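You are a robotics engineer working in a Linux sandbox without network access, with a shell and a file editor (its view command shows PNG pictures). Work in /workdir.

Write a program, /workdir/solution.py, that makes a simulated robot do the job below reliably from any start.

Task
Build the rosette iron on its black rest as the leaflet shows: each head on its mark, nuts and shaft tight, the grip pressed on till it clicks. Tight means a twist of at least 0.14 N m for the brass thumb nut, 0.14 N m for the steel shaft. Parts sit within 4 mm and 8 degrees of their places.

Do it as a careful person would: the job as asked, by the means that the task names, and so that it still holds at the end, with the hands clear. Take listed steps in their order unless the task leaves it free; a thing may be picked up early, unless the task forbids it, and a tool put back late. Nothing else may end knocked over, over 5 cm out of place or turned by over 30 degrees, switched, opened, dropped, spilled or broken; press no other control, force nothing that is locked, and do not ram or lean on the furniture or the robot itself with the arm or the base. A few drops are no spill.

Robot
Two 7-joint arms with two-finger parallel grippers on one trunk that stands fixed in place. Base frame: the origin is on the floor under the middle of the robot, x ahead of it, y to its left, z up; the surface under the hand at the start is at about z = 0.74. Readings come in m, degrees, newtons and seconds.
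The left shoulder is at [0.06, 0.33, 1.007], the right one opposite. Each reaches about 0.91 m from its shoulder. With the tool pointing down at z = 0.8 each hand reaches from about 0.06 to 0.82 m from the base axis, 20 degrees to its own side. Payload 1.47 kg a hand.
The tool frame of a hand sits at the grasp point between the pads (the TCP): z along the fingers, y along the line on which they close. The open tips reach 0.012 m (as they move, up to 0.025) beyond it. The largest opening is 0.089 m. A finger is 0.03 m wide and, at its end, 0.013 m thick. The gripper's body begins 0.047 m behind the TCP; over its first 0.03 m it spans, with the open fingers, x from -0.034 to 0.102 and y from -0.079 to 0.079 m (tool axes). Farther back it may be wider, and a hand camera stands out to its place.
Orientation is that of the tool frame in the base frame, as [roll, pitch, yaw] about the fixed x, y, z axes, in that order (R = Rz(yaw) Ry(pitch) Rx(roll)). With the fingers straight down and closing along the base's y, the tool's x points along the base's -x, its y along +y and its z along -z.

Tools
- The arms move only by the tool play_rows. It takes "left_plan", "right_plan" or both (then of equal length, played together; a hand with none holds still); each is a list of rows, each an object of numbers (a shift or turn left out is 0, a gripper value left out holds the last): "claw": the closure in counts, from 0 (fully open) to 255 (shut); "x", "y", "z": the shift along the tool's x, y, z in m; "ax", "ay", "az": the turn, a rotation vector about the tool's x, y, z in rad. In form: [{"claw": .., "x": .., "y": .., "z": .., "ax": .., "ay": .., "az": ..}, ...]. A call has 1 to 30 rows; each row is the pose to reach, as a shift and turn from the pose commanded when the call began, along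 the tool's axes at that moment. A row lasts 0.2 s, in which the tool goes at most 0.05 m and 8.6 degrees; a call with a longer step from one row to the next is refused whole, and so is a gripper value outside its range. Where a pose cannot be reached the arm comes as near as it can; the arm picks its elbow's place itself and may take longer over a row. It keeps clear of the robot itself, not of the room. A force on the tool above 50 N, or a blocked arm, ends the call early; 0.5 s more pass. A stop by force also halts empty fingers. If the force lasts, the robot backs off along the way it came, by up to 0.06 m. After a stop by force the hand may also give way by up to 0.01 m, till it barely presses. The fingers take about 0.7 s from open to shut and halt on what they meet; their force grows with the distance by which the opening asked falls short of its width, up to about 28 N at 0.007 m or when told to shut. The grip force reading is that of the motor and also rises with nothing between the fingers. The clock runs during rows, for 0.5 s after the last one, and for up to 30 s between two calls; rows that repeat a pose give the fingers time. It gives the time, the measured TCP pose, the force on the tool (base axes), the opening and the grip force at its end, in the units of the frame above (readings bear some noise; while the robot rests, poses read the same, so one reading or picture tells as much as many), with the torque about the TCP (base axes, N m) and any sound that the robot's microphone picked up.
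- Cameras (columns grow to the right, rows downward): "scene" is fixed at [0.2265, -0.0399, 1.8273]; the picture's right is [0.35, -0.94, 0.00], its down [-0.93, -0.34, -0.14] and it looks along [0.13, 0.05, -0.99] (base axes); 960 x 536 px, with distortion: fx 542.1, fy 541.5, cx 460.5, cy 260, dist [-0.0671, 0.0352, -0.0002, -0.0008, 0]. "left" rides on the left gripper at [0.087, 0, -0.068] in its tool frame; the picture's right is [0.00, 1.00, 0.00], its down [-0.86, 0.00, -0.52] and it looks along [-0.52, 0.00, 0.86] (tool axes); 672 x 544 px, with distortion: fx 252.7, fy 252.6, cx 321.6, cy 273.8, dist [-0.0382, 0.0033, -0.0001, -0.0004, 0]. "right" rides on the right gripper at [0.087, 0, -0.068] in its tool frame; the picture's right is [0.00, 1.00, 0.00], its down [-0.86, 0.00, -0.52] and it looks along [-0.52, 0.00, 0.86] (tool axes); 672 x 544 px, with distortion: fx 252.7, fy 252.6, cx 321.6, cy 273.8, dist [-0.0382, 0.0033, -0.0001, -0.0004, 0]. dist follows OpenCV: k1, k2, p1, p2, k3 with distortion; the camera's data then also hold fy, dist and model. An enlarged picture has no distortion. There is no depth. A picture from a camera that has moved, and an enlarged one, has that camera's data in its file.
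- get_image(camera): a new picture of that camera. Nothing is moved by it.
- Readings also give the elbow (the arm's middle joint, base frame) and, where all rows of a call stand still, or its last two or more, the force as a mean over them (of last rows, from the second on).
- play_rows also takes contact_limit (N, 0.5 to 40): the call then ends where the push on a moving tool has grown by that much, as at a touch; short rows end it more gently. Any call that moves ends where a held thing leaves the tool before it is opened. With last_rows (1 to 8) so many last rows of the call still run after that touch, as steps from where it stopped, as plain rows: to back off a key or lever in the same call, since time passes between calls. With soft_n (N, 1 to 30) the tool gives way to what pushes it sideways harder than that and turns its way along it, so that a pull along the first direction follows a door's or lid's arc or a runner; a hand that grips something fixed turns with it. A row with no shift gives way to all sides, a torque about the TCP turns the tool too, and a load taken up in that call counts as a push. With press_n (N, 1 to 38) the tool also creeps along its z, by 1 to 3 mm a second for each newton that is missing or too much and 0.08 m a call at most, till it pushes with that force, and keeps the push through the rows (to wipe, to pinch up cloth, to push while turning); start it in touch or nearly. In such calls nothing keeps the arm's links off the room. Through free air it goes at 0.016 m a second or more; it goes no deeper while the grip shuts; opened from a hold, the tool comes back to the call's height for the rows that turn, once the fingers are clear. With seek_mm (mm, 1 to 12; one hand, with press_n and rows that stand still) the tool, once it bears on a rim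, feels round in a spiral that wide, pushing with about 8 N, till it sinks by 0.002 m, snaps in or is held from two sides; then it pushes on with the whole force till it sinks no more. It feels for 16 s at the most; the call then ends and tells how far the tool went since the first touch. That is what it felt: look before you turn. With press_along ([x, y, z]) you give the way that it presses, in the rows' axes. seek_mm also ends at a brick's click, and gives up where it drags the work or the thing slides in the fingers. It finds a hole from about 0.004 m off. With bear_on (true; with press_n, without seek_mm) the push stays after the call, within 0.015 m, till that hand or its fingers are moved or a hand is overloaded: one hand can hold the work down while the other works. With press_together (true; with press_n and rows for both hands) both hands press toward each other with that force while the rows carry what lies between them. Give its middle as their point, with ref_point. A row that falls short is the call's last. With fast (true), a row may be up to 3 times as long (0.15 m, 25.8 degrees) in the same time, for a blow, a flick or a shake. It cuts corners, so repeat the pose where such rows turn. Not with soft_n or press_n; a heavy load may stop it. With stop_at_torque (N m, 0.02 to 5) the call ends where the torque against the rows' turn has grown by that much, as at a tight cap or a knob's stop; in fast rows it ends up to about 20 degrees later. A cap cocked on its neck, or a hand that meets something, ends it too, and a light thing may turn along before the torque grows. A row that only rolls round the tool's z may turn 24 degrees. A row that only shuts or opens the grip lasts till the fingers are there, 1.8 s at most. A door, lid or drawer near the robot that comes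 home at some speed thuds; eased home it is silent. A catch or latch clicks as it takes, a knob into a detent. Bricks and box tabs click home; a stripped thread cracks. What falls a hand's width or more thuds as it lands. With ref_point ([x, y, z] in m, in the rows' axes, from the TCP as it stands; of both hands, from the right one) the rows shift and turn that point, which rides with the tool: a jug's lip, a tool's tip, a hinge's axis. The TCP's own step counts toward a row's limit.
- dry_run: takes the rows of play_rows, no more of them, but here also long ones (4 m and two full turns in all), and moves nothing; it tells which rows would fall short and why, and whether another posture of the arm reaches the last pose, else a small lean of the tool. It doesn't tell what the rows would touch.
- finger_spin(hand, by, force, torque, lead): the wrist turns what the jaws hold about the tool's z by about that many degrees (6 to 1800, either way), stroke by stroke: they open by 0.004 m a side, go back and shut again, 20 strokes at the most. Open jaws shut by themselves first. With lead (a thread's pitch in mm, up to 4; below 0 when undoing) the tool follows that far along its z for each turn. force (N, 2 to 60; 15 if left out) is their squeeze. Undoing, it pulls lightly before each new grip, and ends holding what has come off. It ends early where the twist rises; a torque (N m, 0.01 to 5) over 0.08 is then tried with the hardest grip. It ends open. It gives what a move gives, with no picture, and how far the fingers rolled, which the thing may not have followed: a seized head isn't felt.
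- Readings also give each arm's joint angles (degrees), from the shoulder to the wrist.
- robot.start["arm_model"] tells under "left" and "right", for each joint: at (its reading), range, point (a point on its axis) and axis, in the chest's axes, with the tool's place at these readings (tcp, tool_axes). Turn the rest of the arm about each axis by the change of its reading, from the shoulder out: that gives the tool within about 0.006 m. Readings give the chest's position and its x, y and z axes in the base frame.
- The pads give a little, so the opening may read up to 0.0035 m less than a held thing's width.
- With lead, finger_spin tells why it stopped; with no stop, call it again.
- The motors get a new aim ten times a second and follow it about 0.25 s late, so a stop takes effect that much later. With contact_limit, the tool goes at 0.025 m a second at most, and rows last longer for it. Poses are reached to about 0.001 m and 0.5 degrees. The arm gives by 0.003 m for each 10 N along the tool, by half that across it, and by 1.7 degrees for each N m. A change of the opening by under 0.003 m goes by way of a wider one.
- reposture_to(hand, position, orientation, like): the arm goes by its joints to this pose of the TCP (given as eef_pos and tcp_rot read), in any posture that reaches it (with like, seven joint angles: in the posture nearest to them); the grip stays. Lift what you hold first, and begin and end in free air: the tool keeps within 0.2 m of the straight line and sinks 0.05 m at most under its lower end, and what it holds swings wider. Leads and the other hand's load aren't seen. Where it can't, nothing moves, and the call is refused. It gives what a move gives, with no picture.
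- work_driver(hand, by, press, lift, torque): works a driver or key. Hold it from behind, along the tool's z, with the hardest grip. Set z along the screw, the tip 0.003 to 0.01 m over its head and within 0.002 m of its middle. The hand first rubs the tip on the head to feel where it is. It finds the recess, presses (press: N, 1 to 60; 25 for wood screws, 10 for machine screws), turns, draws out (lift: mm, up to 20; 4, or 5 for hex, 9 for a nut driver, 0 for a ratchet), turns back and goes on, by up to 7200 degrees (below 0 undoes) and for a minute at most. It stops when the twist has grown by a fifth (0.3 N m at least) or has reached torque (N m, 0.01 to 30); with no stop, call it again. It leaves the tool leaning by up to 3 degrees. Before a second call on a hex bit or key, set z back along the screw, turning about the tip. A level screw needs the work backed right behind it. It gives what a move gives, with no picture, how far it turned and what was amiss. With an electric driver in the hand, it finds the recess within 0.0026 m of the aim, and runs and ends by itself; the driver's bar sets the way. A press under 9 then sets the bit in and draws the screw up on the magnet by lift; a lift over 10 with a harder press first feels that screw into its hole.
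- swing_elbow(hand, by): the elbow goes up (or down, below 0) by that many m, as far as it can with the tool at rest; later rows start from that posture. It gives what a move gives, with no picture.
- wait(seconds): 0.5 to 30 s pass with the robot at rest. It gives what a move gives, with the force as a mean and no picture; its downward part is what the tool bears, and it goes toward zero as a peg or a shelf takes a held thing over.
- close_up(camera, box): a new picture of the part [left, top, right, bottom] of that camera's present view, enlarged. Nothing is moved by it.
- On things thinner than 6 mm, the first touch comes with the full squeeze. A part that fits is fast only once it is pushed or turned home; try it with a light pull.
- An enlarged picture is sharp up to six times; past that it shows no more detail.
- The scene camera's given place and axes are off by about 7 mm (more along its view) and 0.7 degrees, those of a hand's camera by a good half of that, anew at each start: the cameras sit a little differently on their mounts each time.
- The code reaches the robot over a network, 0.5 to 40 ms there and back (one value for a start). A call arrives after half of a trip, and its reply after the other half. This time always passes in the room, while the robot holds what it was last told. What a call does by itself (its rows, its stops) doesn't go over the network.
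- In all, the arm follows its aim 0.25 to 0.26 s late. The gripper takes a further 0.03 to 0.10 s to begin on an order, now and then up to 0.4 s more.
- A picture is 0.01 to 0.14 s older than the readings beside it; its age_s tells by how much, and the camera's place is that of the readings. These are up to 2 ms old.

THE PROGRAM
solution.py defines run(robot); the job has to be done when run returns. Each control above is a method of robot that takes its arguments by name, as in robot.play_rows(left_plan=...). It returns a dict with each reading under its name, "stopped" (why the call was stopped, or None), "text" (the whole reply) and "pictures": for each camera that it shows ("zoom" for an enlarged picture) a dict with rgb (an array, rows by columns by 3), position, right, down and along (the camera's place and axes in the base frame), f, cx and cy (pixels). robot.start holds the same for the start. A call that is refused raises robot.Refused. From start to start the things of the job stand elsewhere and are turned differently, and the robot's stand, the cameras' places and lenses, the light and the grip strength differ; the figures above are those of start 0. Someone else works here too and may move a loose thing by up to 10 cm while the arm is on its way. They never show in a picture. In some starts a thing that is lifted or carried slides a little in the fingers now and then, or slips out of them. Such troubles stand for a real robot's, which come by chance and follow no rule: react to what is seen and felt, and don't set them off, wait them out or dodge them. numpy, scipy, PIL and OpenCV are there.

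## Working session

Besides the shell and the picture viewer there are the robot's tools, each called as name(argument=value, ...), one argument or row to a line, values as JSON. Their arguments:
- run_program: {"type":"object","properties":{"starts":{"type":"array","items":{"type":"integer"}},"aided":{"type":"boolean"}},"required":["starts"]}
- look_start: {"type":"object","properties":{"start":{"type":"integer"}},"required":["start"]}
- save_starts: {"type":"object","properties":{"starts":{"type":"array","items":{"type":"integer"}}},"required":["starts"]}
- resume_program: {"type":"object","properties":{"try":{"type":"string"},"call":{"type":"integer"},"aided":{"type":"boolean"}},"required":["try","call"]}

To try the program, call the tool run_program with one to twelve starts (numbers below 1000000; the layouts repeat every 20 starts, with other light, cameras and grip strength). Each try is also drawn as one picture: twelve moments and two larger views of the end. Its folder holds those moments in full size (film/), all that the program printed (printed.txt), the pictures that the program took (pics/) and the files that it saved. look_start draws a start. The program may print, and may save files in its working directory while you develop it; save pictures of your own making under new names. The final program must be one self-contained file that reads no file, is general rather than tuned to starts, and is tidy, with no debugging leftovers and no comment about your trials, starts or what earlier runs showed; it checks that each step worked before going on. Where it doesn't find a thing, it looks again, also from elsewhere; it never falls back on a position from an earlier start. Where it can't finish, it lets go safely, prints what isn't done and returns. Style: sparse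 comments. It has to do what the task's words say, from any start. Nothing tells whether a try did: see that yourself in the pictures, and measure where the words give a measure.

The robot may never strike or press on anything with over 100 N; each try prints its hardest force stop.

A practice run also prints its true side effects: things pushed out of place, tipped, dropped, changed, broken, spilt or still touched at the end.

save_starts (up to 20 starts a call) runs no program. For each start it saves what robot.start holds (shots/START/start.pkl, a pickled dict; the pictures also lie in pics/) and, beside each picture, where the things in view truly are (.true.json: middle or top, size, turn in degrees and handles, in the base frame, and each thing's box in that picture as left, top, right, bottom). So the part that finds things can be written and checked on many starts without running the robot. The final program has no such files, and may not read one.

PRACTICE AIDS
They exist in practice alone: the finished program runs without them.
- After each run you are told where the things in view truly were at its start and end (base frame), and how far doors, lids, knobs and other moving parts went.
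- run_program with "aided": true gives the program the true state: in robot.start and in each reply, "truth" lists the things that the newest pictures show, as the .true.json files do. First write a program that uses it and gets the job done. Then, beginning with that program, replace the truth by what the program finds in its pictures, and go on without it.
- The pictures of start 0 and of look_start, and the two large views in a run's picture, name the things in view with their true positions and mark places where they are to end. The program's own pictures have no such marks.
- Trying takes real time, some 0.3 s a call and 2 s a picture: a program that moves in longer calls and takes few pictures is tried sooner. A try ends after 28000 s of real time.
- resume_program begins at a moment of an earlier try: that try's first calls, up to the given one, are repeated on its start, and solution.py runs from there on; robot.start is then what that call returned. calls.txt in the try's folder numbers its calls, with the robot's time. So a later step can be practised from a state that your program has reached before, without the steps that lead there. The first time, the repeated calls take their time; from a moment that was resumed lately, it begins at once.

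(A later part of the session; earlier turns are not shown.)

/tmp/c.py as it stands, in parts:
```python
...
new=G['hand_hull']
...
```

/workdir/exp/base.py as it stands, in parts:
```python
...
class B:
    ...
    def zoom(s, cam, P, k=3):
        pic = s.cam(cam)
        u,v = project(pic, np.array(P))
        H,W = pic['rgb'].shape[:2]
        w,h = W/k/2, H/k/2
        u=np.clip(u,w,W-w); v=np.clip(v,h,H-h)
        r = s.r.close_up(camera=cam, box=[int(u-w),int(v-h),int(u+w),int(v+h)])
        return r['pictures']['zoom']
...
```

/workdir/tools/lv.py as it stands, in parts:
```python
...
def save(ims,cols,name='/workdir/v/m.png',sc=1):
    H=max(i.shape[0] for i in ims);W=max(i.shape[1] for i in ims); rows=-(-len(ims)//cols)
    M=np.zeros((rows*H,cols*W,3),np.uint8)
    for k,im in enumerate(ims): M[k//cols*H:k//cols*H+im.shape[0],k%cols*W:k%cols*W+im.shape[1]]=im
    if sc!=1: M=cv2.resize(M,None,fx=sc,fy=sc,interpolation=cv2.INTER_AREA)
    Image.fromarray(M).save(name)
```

View /workdir/v/m.png

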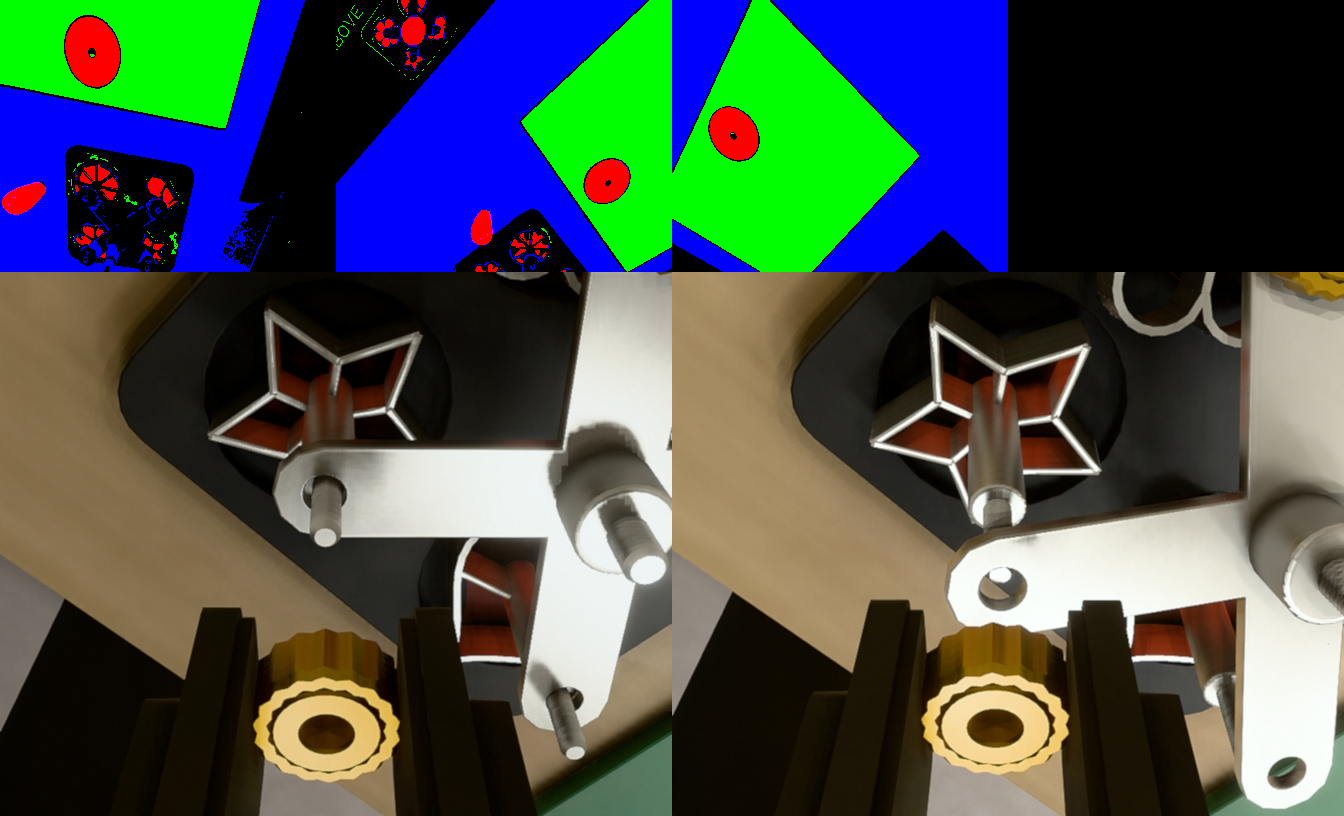

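run_program(
  starts=[163,164,165,166,167,168,169,170,171,172],
)

```text
start 163: the program ran to its end; ended at 1041 s after 494 calls; force stops 0; side effects: none; picture: runs/038_start163/film.png
truly, at the start (base frame, m): star head middle [0.466, 0.361, 0.778], turned 46.0 degrees; heart head middle [0.66, 0.415, 0.773], turned -162.0 degrees; wheel head middle [0.491, 0.528, 0.773], turned 123.0 degrees; flower head middle [0.348, 0.302, 0.776], turned 116.0 degrees; steel cross middle [0.475, -0.105, 0.763], turned -90.0 degrees; copper splash guard middle [0.529, -0.268, 0.745], turned 41.0 degrees; brass thumb nut middle [0.372, 0.023, 0.75], turned -178.0 degrees; brass thumb nut middle [0.429, -0.183, 0.754], turned -179.0 degrees; brass thumb nut middle [0.551, -0.185, 0.754], turned -32.0 degrees; brass thumb nut middle [0.667, -0.176, 0.746], turned -91.0 degrees; steel shaft middle [0.585, -0.093, 0.799], turned -90.0 degrees; wooden grip middle [0.587, 0.108, 0.782], turned 126.0 degrees; green silicone mat middle [0.486, 0.352, 0.742], turned -102.0 degrees; green drying board middle [0.485, -0.105, 0.759], turned -90.0 degrees; black iron rest middle [0.45, 0.14, 0.746], turned -90.0 degrees; iron leaflet middle [0.785, 0.113, 0.873], turned -85.0 degrees
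truly, at the end (base frame, m): star head middle [0.413, 0.183, 0.782], turned -19.0 degrees; heart head middle [0.406, 0.101, 0.782], turned -91.0 degrees; wheel head middle [0.491, 0.101, 0.782], turned 89.0 degrees; flower head middle [0.491, 0.181, 0.782], turned 92.0 degrees; steel cross middle [0.451, 0.14, 0.81], turned -90.0 degrees; copper splash guard middle [0.451, 0.141, 0.866], turned 70.0 degrees; brass thumb nut middle [0.412, 0.181, 0.805], turned -38.0 degrees; brass thumb nut middle [0.411, 0.101, 0.805], turned 101.0 degrees; brass thumb nut middle [0.491, 0.101, 0.805], turned -37.0 degrees; brass thumb nut middle [0.491, 0.181, 0.805], turned -68.0 degrees; steel shaft middle [0.451, 0.14, 0.864], turned -54.0 degrees; wooden grip middle [0.451, 0.14, 0.914], turned 125.0 degrees; short mould wall middle [0.472, -0.375, 0.779], turned -90.0 degrees; yellow mould pin middle [0.546, -0.355, 0.78], turned -90.0 degrees; long mould wall middle [0.42, -0.43, 0.779], turned -90.0 degrees; yellow mould pin middle [0.546, -0.405, 0.78], turned -90.0 degrees
a nut on the heart head: the nut slipped
The iron is built.

start 164: the program ran to its end; ended at 1188 s after 612 calls; force stops 0; side effects: none; picture: runs/038_start164/film.png
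truly, at the start (base frame, m): star head middle [0.624, 0.196, 0.773], turned 14.0 degrees; heart head middle [0.6, 0.067, 0.773], turned -81.0 degrees; wheel head middle [0.479, 0.279, 0.778], turned 101.0 degrees; flower head middle [0.443, 0.394, 0.773], turned 30.0 degrees; steel cross middle [0.508, -0.29, 0.763], turned 87.0 degrees; copper splash guard middle [0.372, -0.248, 0.753], turned -76.0 degrees; brass thumb nut middle [0.338, -0.112, 0.746], turned 22.0 degrees; brass thumb nut middle [0.631, -0.356, 0.75], turned 91.0 degrees; brass thumb nut middle [0.677, -0.273, 0.746], turned -118.0 degrees; brass thumb nut middle [0.426, -0.407, 0.746], turned 140.0 degrees; steel shaft middle [0.585, -0.243, 0.799], turned -90.0 degrees; wooden grip middle [0.421, -0.332, 0.79], turned -155.0 degrees; green silicone mat middle [0.443, 0.216, 0.742], turned -91.0 degrees; green drying board middle [0.485, -0.255, 0.759], turned -90.0 degrees; black iron rest middle [0.45, -0.01, 0.746], turned -90.0 degrees; yellow mould pin middle [0.546, -0.505, 0.78], turned -90.0 degrees
truly, at the end (base frame, m): star head middle [0.412, 0.032, 0.782], turned -18.0 degrees; heart head middle [0.408, -0.05, 0.782], turned -90.0 degrees; wheel head middle [0.491, -0.049, 0.782], turned 91.0 degrees; flower head middle [0.49, 0.031, 0.782], turned 30.0 degrees; steel cross middle [0.452, -0.01, 0.81], turned 91.0 degrees; copper splash guard middle [0.452, -0.01, 0.866], turned -49.0 degrees; brass thumb nut middle [0.411, 0.029, 0.805], turned 37.0 degrees; brass thumb nut middle [0.491, -0.049, 0.805], turned -156.0 degrees; brass thumb nut middle [0.49, 0.031, 0.805], turned -74.0 degrees; brass thumb nut middle [0.413, -0.05, 0.805], turned -173.0 degrees; steel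 shaft middle [0.452, -0.01, 0.864], turned -48.0 degrees; wooden grip middle [0.452, -0.01, 0.914], turned -114.0 degrees; short mould wall middle [0.472, -0.525, 0.779], turned -90.0 degrees; yellow mould pin middle [0.546, -0.505, 0.78], turned -90.0 degrees; long mould wall middle [0.42, -0.58, 0.779], turned -90.0 degrees; yellow mould pin middle [0.546, -0.555, 0.78], turned -90.0 degrees
The iron is built.

start 165: the program ran to its end; ended at 1121 s after 554 calls; force stops 0; side effects: none; picture: runs/038_start165/film.png
truly, at the start (base frame, m): star head middle [0.547, 0.169, 0.773], turned -99.0 degrees; heart head middle [0.455, 0.345, 0.778], turned 71.0 degrees; wheel head middle [0.579, 0.404, 0.773], turned -1.0 degrees; flower head middle [0.363, 0.538, 0.773], turned -103.0 degrees; steel cross middle [0.574, 0.057, 0.759], turned -169.0 degrees; copper splash guard middle [0.439, -0.112, 0.753], turned 48.0 degrees; brass thumb nut middle [0.63, -0.275, 0.746], turned 37.0 degrees; brass thumb nut middle [0.576, -0.189, 0.754], turned -19.0 degrees; brass thumb nut middle [0.638, -0.113, 0.746], turned 28.0 degrees; brass thumb nut middle [0.361, -0.052, 0.754], turned -86.0 degrees; steel shaft middle [0.552, -0.104, 0.799], turned -91.0 degrees; wooden grip middle [0.266, 0.006, 0.782], turned 81.0 degrees; green drying board middle [0.452, -0.114, 0.759], turned -91.0 degrees; green silicone mat middle [0.404, 0.353, 0.742], turned -85.0 degrees; black iron rest middle [0.4, 0.14, 0.746], turned -90.0 degrees; yellow mould pin middle [0.496, -0.356, 0.78], turned -90.0 degrees
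truly, at the end (base frame, m): star head middle [0.363, 0.181, 0.782], turned -89.0 degrees; heart head middle [0.356, 0.101, 0.782], turned -90.0 degrees; wheel head middle [0.441, 0.101, 0.782], turned -48.0 degrees; flower head middle [0.441, 0.18, 0.782], turned -148.0 degrees; steel cross middle [0.401, 0.14, 0.81], turned -179.0 degrees; copper splash guard middle [0.401, 0.141, 0.866], turned 78.0 degrees; brass thumb nut middle [0.441, 0.101, 0.805], turned 70.0 degrees; brass thumb nut middle [0.361, 0.181, 0.805], turned 27.0 degrees; brass thumb nut middle [0.361, 0.101, 0.805], turned -74.0 degrees; brass thumb nut middle [0.441, 0.18, 0.805], turned -72.0 degrees; steel shaft middle [0.401, 0.14, 0.864], turned -55.0 degrees; wooden grip middle [0.401, 0.14, 0.914], turned 96.0 degrees; yellow mould pin middle [0.496, -0.356, 0.78], turned -90.0 degrees; short mould wall middle [0.422, -0.375, 0.779], turned -90.0 degrees; yellow mould pin middle [0.496, -0.405, 0.78], turned -90.0 degrees; yellow mould pin middle [0.496, -0.455, 0.78], turned -90.0 degrees
a nut on the star head: the nut has moved
a nut on the star head: the nut slipped
The iron is built.

start 166: the program ran to its end; ended at 1012 s after 486 calls; force stops 0; side effects: none; picture: runs/038_start166/film.png
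truly, at the start (base frame, m): star head middle [0.476, 0.279, 0.778], turned -155.0 degrees; heart head middle [0.364, 0.297, 0.778], turned 35.0 degrees; wheel head middle [0.277, 0.281, 0.777], turned 67.0 degrees; flower head middle [0.535, 0.05, 0.773], turned -144.0 degrees; steel cross middle [0.382, -0.196, 0.763], turned 154.0 degrees; copper splash guard middle [0.586, -0.347, 0.749], turned 11.0 degrees; brass thumb nut middle [0.527, -0.426, 0.746], turned 77.0 degrees; brass thumb nut middle [0.582, -0.071, 0.746], turned -124.0 degrees; brass thumb nut middle [0.431, -0.418, 0.746], turned -16.0 degrees; brass thumb nut middle [0.347, -0.408, 0.746], turned 81.0 degrees; steel shaft middle [0.52, -0.219, 0.799], turned -86.0 degrees; wooden grip middle [0.431, 0.143, 0.787], turned -42.0 degrees; green drying board middle [0.421, -0.238, 0.759], turned -86.0 degrees; black iron rest middle [0.4, -0.01, 0.746], turned -90.0 degrees; green silicone mat middle [0.389, 0.233, 0.742], turned -85.0 degrees; yellow mould pin middle [0.496, -0.505, 0.78], turned -90.0 degrees
truly, at the end (base frame, m): star head middle [0.358, 0.029, 0.782], turned 127.0 degrees; heart head middle [0.355, -0.049, 0.782], turned -92.0 degrees; wheel head middle [0.441, -0.049, 0.782], turned 43.0 degrees; flower head middle [0.441, 0.03, 0.782], turned -149.0 degrees; steel cross middle [0.401, -0.01, 0.81], turned 180.0 degrees; copper splash guard middle [0.401, -0.009, 0.866], turned 59.0 degrees; brass thumb nut middle [0.36, -0.049, 0.805], turned 88.0 degrees; brass thumb nut middle [0.441, 0.03, 0.805], turned -141.0 degrees; brass thumb nut middle [0.36, 0.03, 0.805], turned 26.0 degrees; brass thumb nut middle [0.441, -0.049, 0.805], turned 102.0 degrees; steel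 shaft middle [0.401, -0.01, 0.864], turned -50.0 degrees; wooden grip middle [0.401, -0.01, 0.914], turned -73.0 degrees; yellow mould pin middle [0.496, -0.505, 0.78], turned -90.0 degrees; short mould wall middle [0.422, -0.525, 0.779], turned -90.0 degrees; yellow mould pin middle [0.496, -0.555, 0.78], turned -90.0 degrees; yellow mould pin middle [0.496, -0.605, 0.78], turned -90.0 degrees
The iron is built.

start 167: the program ran to its end; ended at 1084 s after 542 calls; force stops 0; side effects: none; picture: runs/038_start167/film.png
truly, at the start (base frame, m): star head middle [0.533, 0.386, 0.773], turned -126.0 degrees; heart head middle [0.674, 0.231, 0.773], turned -21.0 degrees; wheel head middle [0.385, 0.242, 0.776], turned 90.0 degrees; flower head middle [0.644, -0.016, 0.773], turned -49.0 degrees; steel cross middle [0.532, -0.187, 0.763], turned 25.0 degrees; copper splash guard middle [0.549, -0.344, 0.753], turned -73.0 degrees; brass thumb nut middle [0.372, -0.147, 0.746], turned 174.0 degrees; brass thumb nut middle [0.653, -0.288, 0.754], turned -65.0 degrees; brass thumb nut middle [0.474, -0.397, 0.746], turned 173.0 degrees; brass thumb nut middle [0.383, -0.094, 0.746], turned 137.0 degrees; steel shaft middle [0.635, -0.243, 0.799], turned -90.0 degrees; wooden grip middle [0.432, -0.247, 0.79], turned -137.0 degrees; green silicone mat middle [0.503, 0.206, 0.742], turned -92.0 degrees; green drying board middle [0.535, -0.255, 0.759], turned -90.0 degrees; black iron rest middle [0.5, -0.01, 0.746], turned -90.0 degrees; yellow mould pin middle [0.596, -0.505, 0.78], turned -90.0 degrees
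truly, at the end (base frame, m): star head middle [0.461, 0.027, 0.782], turned -162.0 degrees; heart head middle [0.455, -0.05, 0.782], turned -91.0 degrees; wheel head middle [0.54, -0.05, 0.782], turned 45.0 degrees; flower head middle [0.54, 0.031, 0.782], turned -32.0 degrees; steel cross middle [0.501, -0.01, 0.81], turned 0.0 degrees; copper splash guard middle [0.5, -0.01, 0.866], turned -35.0 degrees; brass thumb nut middle [0.54, 0.031, 0.805], turned -174.0 degrees; brass thumb nut middle [0.46, -0.05, 0.805], turned -54.0 degrees; brass thumb nut middle [0.54, -0.05, 0.805], turned -168.0 degrees; brass thumb nut middle [0.46, 0.029, 0.805], turned 136.0 degrees; steel shaft middle [0.501, -0.01, 0.864], turned -60.0 degrees; wooden grip middle [0.501, -0.01, 0.914], turned -107.0 degrees; long mould wall middle [0.42, -0.58, 0.779], turned -90.0 degrees; short mould wall middle [0.522, -0.525, 0.779], turned -90.0 degrees; long mould wall middle [0.47, -0.58, 0.779], turned -90.0 degrees; yellow mould pin middle [0.596, -0.505, 0.78], turned -90.0 degrees
The iron is built.

start 168: the program ran to its end; ended at 1250 s after 619 calls; force stops 0; side effects: none; picture: runs/038_start168/film.png
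truly, at the start (base frame, m): star head middle [0.603, 0.116, 0.773], turned -91.0 degrees; heart head middle [0.554, 0.3, 0.778], turned 62.0 degrees; wheel head middle [0.438, 0.545, 0.773], turned -78.0 degrees; flower head middle [0.381, 0.337, 0.778], turned 123.0 degrees; steel cross middle [0.499, -0.054, 0.763], turned 85.0 degrees; copper splash guard middle [0.485, -0.24, 0.75], turned -128.0 degrees; brass thumb nut middle [0.636, -0.069, 0.746], turned 101.0 degrees; brass thumb nut middle [0.312, -0.053, 0.746], turned -177.0 degrees; brass thumb nut middle [0.333, 0.081, 0.746], turned 177.0 degrees; brass thumb nut middle [0.421, -0.226, 0.75], turned 109.0 degrees; steel shaft middle [0.585, -0.093, 0.799], turned -90.0 degrees; wooden grip middle [0.454, 0.252, 0.782], turned 59.0 degrees; black iron rest middle [0.45, 0.14, 0.746], turned -90.0 degrees; green drying board middle [0.485, -0.105, 0.759], turned -90.0 degrees; green silicone mat middle [0.46, 0.375, 0.742], turned -90.0 degrees; yellow mould pin middle [0.546, -0.355, 0.78], turned -90.0 degrees
truly, at the end (base frame, m): star head middle [0.412, 0.184, 0.782], turned -22.0 degrees; heart head middle [0.406, 0.101, 0.782], turned -90.0 degrees; wheel head middle [0.49, 0.101, 0.782], turned -136.0 degrees; flower head middle [0.491, 0.179, 0.782], turned 147.0 degrees; steel cross middle [0.451, 0.139, 0.81], turned 89.0 degrees; copper splash guard middle [0.45, 0.14, 0.866], turned -96.0 degrees; brass thumb nut middle [0.41, 0.101, 0.805], turned 48.0 degrees; brass thumb nut middle [0.411, 0.181, 0.805], turned -158.0 degrees; brass thumb nut middle [0.491, 0.179, 0.805], turned -173.0 degrees; brass thumb nut middle [0.49, 0.101, 0.805], turned 96.0 degrees; steel shaft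 middle [0.451, 0.139, 0.864], turned -64.0 degrees; wooden grip middle [0.451, 0.139, 0.914], turned 45.0 degrees; short mould wall middle [0.472, -0.375, 0.779], turned -90.0 degrees; yellow mould pin middle [0.546, -0.355, 0.78], turned -90.0 degrees; long mould wall middle [0.42, -0.43, 0.779], turned -90.0 degrees; yellow mould pin middle [0.546, -0.405, 0.78], turned -90.0 degrees
a nut on the heart head: the fingers met something beside the nut
a nut on the heart head: the fingers met something beside the nut
The iron is built.

start 169: the program ran to its end; ended at 1038 s after 476 calls; force stops 0; side effects: none; picture: runs/038_start169/film.png
truly, at the start (base frame, m): star head middle [0.654, 0.317, 0.773], turned -98.0 degrees; heart head middle [0.669, 0.42, 0.773], turned -102.0 degrees; wheel head middle [0.491, 0.493, 0.773], turned -102.0 degrees; flower head middle [0.438, 0.221, 0.777], turned 103.0 degrees; steel cross middle [0.514, -0.081, 0.763], turned -17.0 degrees; copper splash guard middle [0.389, -0.235, 0.752], turned 169.0 degrees; brass thumb nut middle [0.391, 0.004, 0.746], turned 13.0 degrees; brass thumb nut middle [0.489, -0.324, 0.746], turned -118.0 degrees; brass thumb nut middle [0.721, -0.153, 0.746], turned 88.0 degrees; brass thumb nut middle [0.735, -0.243, 0.746], turned -17.0 degrees; steel shaft middle [0.635, -0.143, 0.799], turned -90.0 degrees; wooden grip middle [0.633, 0.176, 0.782], turned 11.0 degrees; green drying board middle [0.535, -0.155, 0.759], turned -90.0 degrees; green silicone mat middle [0.51, 0.325, 0.742], turned -90.0 degrees; black iron rest middle [0.5, 0.09, 0.746], turned -90.0 degrees; short mould wall middle [0.522, -0.425, 0.779], turned -90.0 degrees
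truly, at the end (base frame, m): star head middle [0.461, 0.128, 0.782], turned -162.0 degrees; heart head middle [0.456, 0.052, 0.782], turned -93.0 degrees; wheel head middle [0.54, 0.05, 0.782], turned -137.0 degrees; flower head middle [0.54, 0.13, 0.782], turned 89.0 degrees; steel cross middle [0.5, 0.09, 0.81], turned -1.0 degrees; copper splash guard middle [0.5, 0.09, 0.866], turned -164.0 degrees; brass thumb nut middle [0.46, 0.051, 0.805], turned 93.0 degrees; brass thumb nut middle [0.54, 0.13, 0.805], turned -102.0 degrees; brass thumb nut middle [0.54, 0.05, 0.805], turned 95.0 degrees; brass thumb nut middle [0.46, 0.131, 0.805], turned 8.0 degrees; steel shaft middle [0.5, 0.09, 0.864], turned -55.0 degrees; wooden grip middle [0.5, 0.09, 0.914], turned 12.0 degrees; long mould wall middle [0.42, -0.48, 0.779], turned -90.0 degrees; short mould wall middle [0.522, -0.425, 0.779], turned -90.0 degrees; long mould wall middle [0.47, -0.48, 0.779], turned -90.0 degrees; yellow mould pin middle [0.596, -0.405, 0.78], turned -90.0 degrees
the star head on its mark: the star is not where it was
a nut on the flower head: the nut slipped
a nut on the flower head: the fingers met something beside the nut
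The iron is built.

start 170: the program ran to its end; ended at 1060 s after 561 calls; force stops 0; side effects: none; picture: runs/038_start170/film.png
truly, at the start (base frame, m): star head middle [0.412, 0.23, 0.778], turned -12.0 degrees; heart head middle [0.528, 0.334, 0.776], turned 132.0 degrees; wheel head middle [0.601, -0.018, 0.773], turned -112.0 degrees; flower head middle [0.396, 0.133, 0.778], turned -159.0 degrees; steel cross middle [0.438, -0.258, 0.763], turned -143.0 degrees; copper splash guard middle [0.453, -0.395, 0.753], turned -171.0 degrees; brass thumb nut middle [0.34, -0.382, 0.754], turned 165.0 degrees; brass thumb nut middle [0.519, -0.005, 0.746], turned -111.0 degrees; brass thumb nut middle [0.571, -0.109, 0.746], turned 153.0 degrees; brass thumb nut middle [0.718, -0.302, 0.746], turned 163.0 degrees; steel shaft middle [0.535, -0.293, 0.799], turned -90.0 degrees; wooden grip middle [0.28, -0.25, 0.782], turned -43.0 degrees; green drying board middle [0.435, -0.305, 0.759], turned -90.0 degrees; yellow mould pin middle [0.496, -0.555, 0.78], turned -90.0 degrees; green silicone mat middle [0.471, 0.213, 0.742], turned -79.0 degrees; short mould wall middle [0.422, -0.575, 0.779], turned -90.0 degrees
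truly, at the end (base frame, m): star head middle [0.362, -0.018, 0.782], turned -17.0 degrees; heart head middle [0.357, -0.1, 0.782], turned -90.0 degrees; wheel head middle [0.441, -0.099, 0.782], turned -135.0 degrees; flower head middle [0.44, -0.019, 0.782], turned -149.0 degrees; steel cross middle [0.4, -0.06, 0.81], turned -89.0 degrees; copper splash guard middle [0.4, -0.059, 0.866], turned -125.0 degrees; brass thumb nut middle [0.362, -0.1, 0.805], turned -174.0 degrees; brass thumb nut middle [0.361, -0.02, 0.805], turned -142.0 degrees; brass thumb nut middle [0.44, -0.019, 0.805], turned 138.0 degrees; brass thumb nut middle [0.441, -0.099, 0.805], turned 177.0 degrees; steel shaft middle [0.4, -0.06, 0.864], turned -56.0 degrees; wooden grip middle [0.4, -0.06, 0.914], turned -27.0 degrees; yellow mould pin middle [0.496, -0.555, 0.78], turned -90.0 degrees; short mould wall middle [0.422, -0.575, 0.779], turned -90.0 degrees; yellow mould pin middle [0.496, -0.605, 0.78], turned -90.0 degrees; yellow mould pin middle [0.496, -0.655, 0.78], turned -90.0 degrees
The iron is built.

start 171: the program ran to its end; ended at 990 s after 468 calls; force stops 0; side effects: none; picture: runs/038_start171/film.png
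truly, at the start (base frame, m): star head middle [0.541, 0.029, 0.773], turned -130.0 degrees; heart head middle [0.575, 0.191, 0.773], turned 74.0 degrees; wheel head middle [0.371, 0.319, 0.778], turned 138.0 degrees; flower head middle [0.428, 0.127, 0.778], turned 71.0 degrees; steel cross middle [0.373, -0.225, 0.763], turned 8.0 degrees; copper splash guard middle [0.689, -0.369, 0.745], turned -7.0 degrees; brass thumb nut middle [0.379, -0.486, 0.746], turned -79.0 degrees; brass thumb nut middle [0.541, -0.255, 0.754], turned 109.0 degrees; brass thumb nut middle [0.486, -0.198, 0.754], turned 74.0 degrees; brass thumb nut middle [0.52, -0.488, 0.746], turned -115.0 degrees; steel shaft middle [0.516, -0.293, 0.799], turned -94.0 degrees; wooden grip middle [0.408, -0.382, 0.79], turned 35.0 degrees; yellow mould pin middle [0.496, -0.556, 0.78], turned -90.0 degrees; green drying board middle [0.416, -0.299, 0.759], turned -94.0 degrees; short mould wall middle [0.422, -0.575, 0.779], turned -90.0 degrees; yellow mould pin middle [0.496, -0.605, 0.78], turned -90.0 degrees
truly, at the end (base frame, m): star head middle [0.362, -0.023, 0.782], turned -162.0 degrees; heart head middle [0.356, -0.099, 0.782], turned -92.0 degrees; wheel head middle [0.44, -0.1, 0.782], turned 88.0 degrees; flower head middle [0.44, -0.02, 0.782], turned 90.0 degrees; steel cross middle [0.401, -0.061, 0.81], turned 90.0 degrees; copper splash guard middle [0.401, -0.06, 0.866], turned 36.0 degrees; brass thumb nut middle [0.361, -0.099, 0.805], turned -11.0 degrees; brass thumb nut middle [0.362, -0.02, 0.805], turned 114.0 degrees; brass thumb nut middle [0.44, -0.02, 0.805], turned 59.0 degrees; brass thumb nut middle [0.44, -0.1, 0.805], turned -83.0 degrees; steel shaft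 middle [0.401, -0.061, 0.864], turned -43.0 degrees; wooden grip middle [0.401, -0.061, 0.914], turned 79.0 degrees; yellow mould pin middle [0.496, -0.556, 0.78], turned -90.0 degrees; short mould wall middle [0.422, -0.575, 0.779], turned -90.0 degrees; yellow mould pin middle [0.496, -0.605, 0.78], turned -90.0 degrees; yellow mould pin middle [0.496, -0.655, 0.78], turned -90.0 degrees
The iron is built.

start 172: the program ran to its end; ended at 945 s after 441 calls; force stops 0; side effects: none; picture: runs/038_start172/film.png
truly, at the start (base frame, m): star head middle [0.58, 0.387, 0.778], turned 60.0 degrees; heart head middle [0.368, 0.481, 0.773], turned 130.0 degrees; wheel head middle [0.384, 0.334, 0.776], turned 43.0 degrees; flower head middle [0.612, 0.19, 0.773], turned -140.0 degrees; steel cross middle [0.475, -0.155, 0.763], turned -90.0 degrees; copper splash guard middle [0.704, -0.185, 0.745], turned 102.0 degrees; brass thumb nut middle [0.6, 0.079, 0.746], turned 68.0 degrees; brass thumb nut middle [0.391, -0.318, 0.746], turned 104.0 degrees; brass thumb nut middle [0.441, -0.306, 0.746], turned 138.0 degrees; brass thumb nut middle [0.568, 0.039, 0.746], turned -93.0 degrees; steel shaft middle [0.585, -0.143, 0.799], turned -90.0 degrees; wooden grip middle [0.334, -0.162, 0.782], turned 157.0 degrees; green silicone mat middle [0.5, 0.357, 0.742], turned -83.0 degrees; green drying board middle [0.485, -0.155, 0.759], turned -90.0 degrees; black iron rest middle [0.45, 0.09, 0.746], turned -90.0 degrees; yellow mould pin middle [0.546, -0.406, 0.78], turned -90.0 degrees
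truly, at the end (base frame, m): star head middle [0.409, 0.132, 0.782], turned 55.0 degrees; heart head middle [0.407, 0.051, 0.782], turned -90.0 degrees; wheel head middle [0.491, 0.051, 0.782], turned 0.0 degrees; flower head middle [0.49, 0.13, 0.782], turned -150.0 degrees; steel cross middle [0.451, 0.09, 0.81], turned -89.0 degrees; copper splash guard middle [0.451, 0.091, 0.866], turned 146.0 degrees; brass thumb nut middle [0.411, 0.13, 0.805], turned 49.0 degrees; brass thumb nut middle [0.412, 0.051, 0.805], turned 130.0 degrees; brass thumb nut middle [0.491, 0.051, 0.805], turned 147.0 degrees; brass thumb nut middle [0.49, 0.13, 0.805], turned -123.0 degrees; steel shaft middle [0.451, 0.09, 0.864], turned -60.0 degrees; wooden grip middle [0.451, 0.09, 0.914], turned 171.0 degrees; short mould wall middle [0.472, -0.425, 0.779], turned -90.0 degrees; yellow mould pin middle [0.546, -0.406, 0.78], turned -90.0 degrees; long mould wall middle [0.42, -0.48, 0.779], turned -90.0 degrees; yellow mould pin middle [0.546, -0.455, 0.78], turned -90.0 degrees
The iron is built.
```

```bash
cd /workdir; cmp solution.py final_038.py && cmp solution.py runs/038_start163/solution.py && echo same; timeout 40 python3 - <<'E'
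from PIL import Image; import glob
M=Image.new('RGB',(5*336,4*272))
for k,d in enumerate(sorted(glob.glob('runs/038_start*'))):
    f=Image.open(d+'/film.png').convert('RGB')
    M.paste(Image.open(sorted(glob.glob(d+'/film/*.png'))[-1]).convert('RGB').resize((336,272)),(k%5*336,k//5*544))
    P=sorted(glob.glob(d+'/pics/*zoom.png'),key=lambda f:int(f.split('/')[-1].split('_')[0]))
    M.paste(Image.open(P[-1]).convert('RGB').resize((336,272)),(k%5*336,k//5*544+272))
M.save('v/m.png')
E
```

```text
same
```

View /workdir/v/m.png

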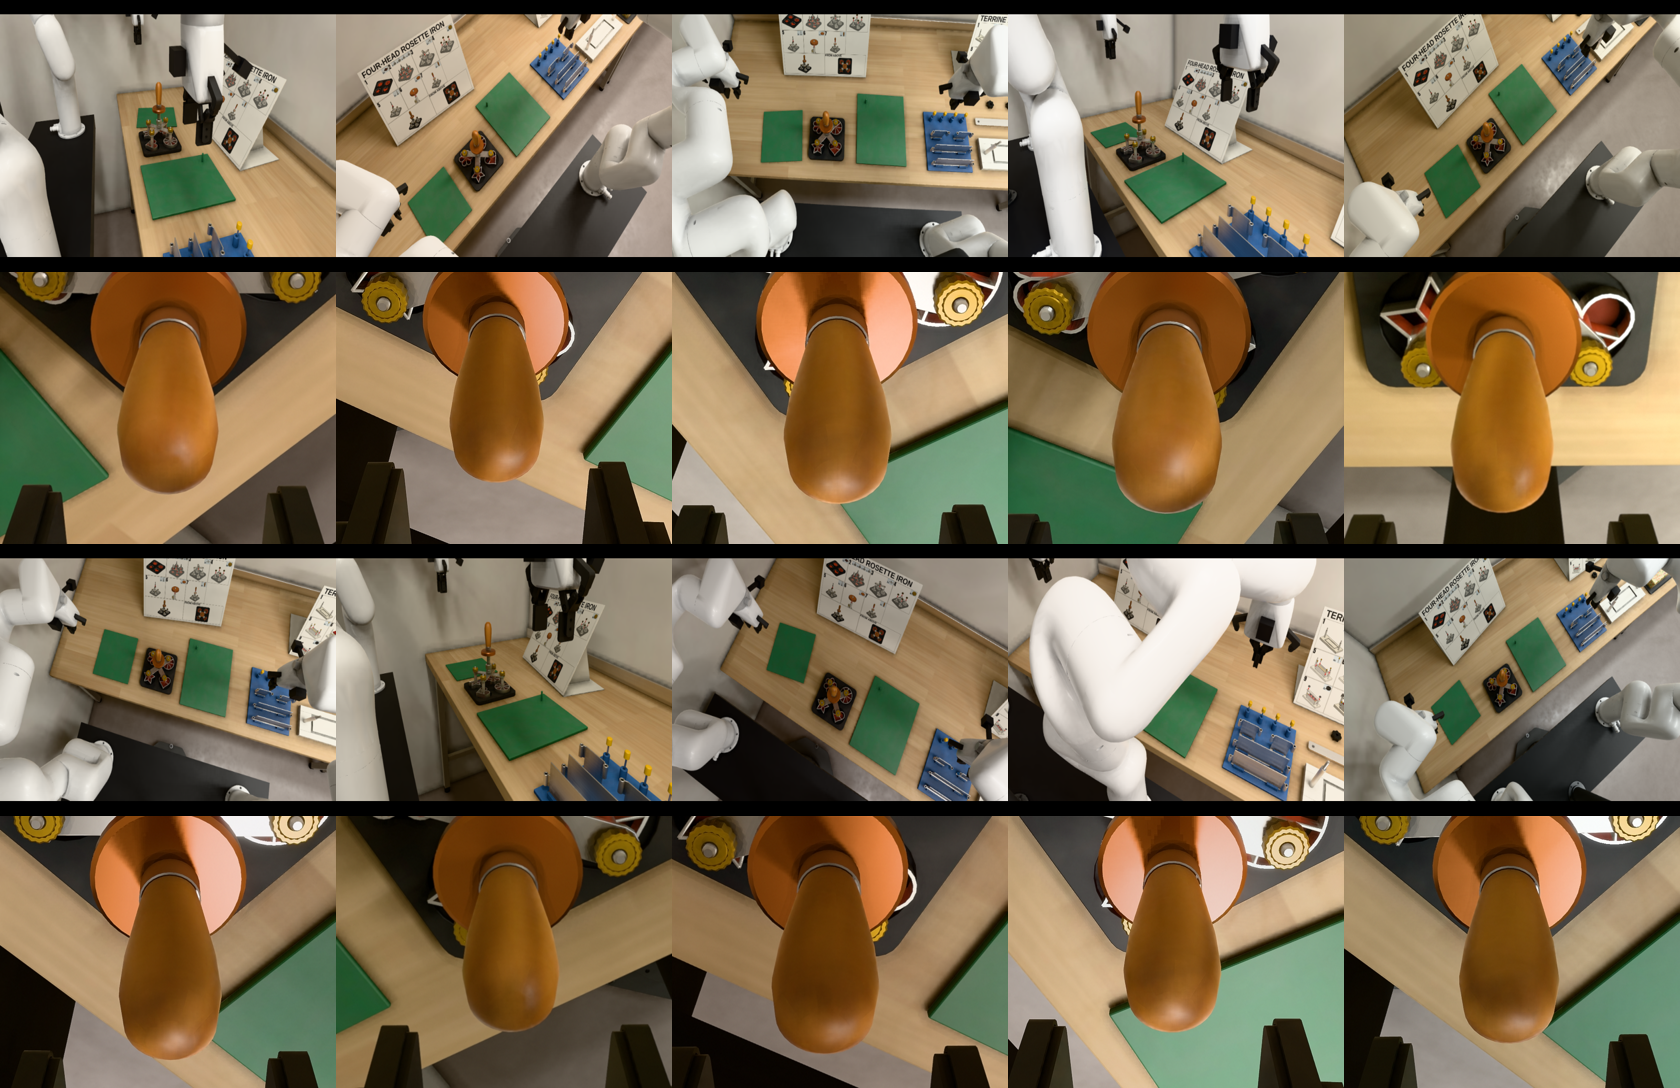

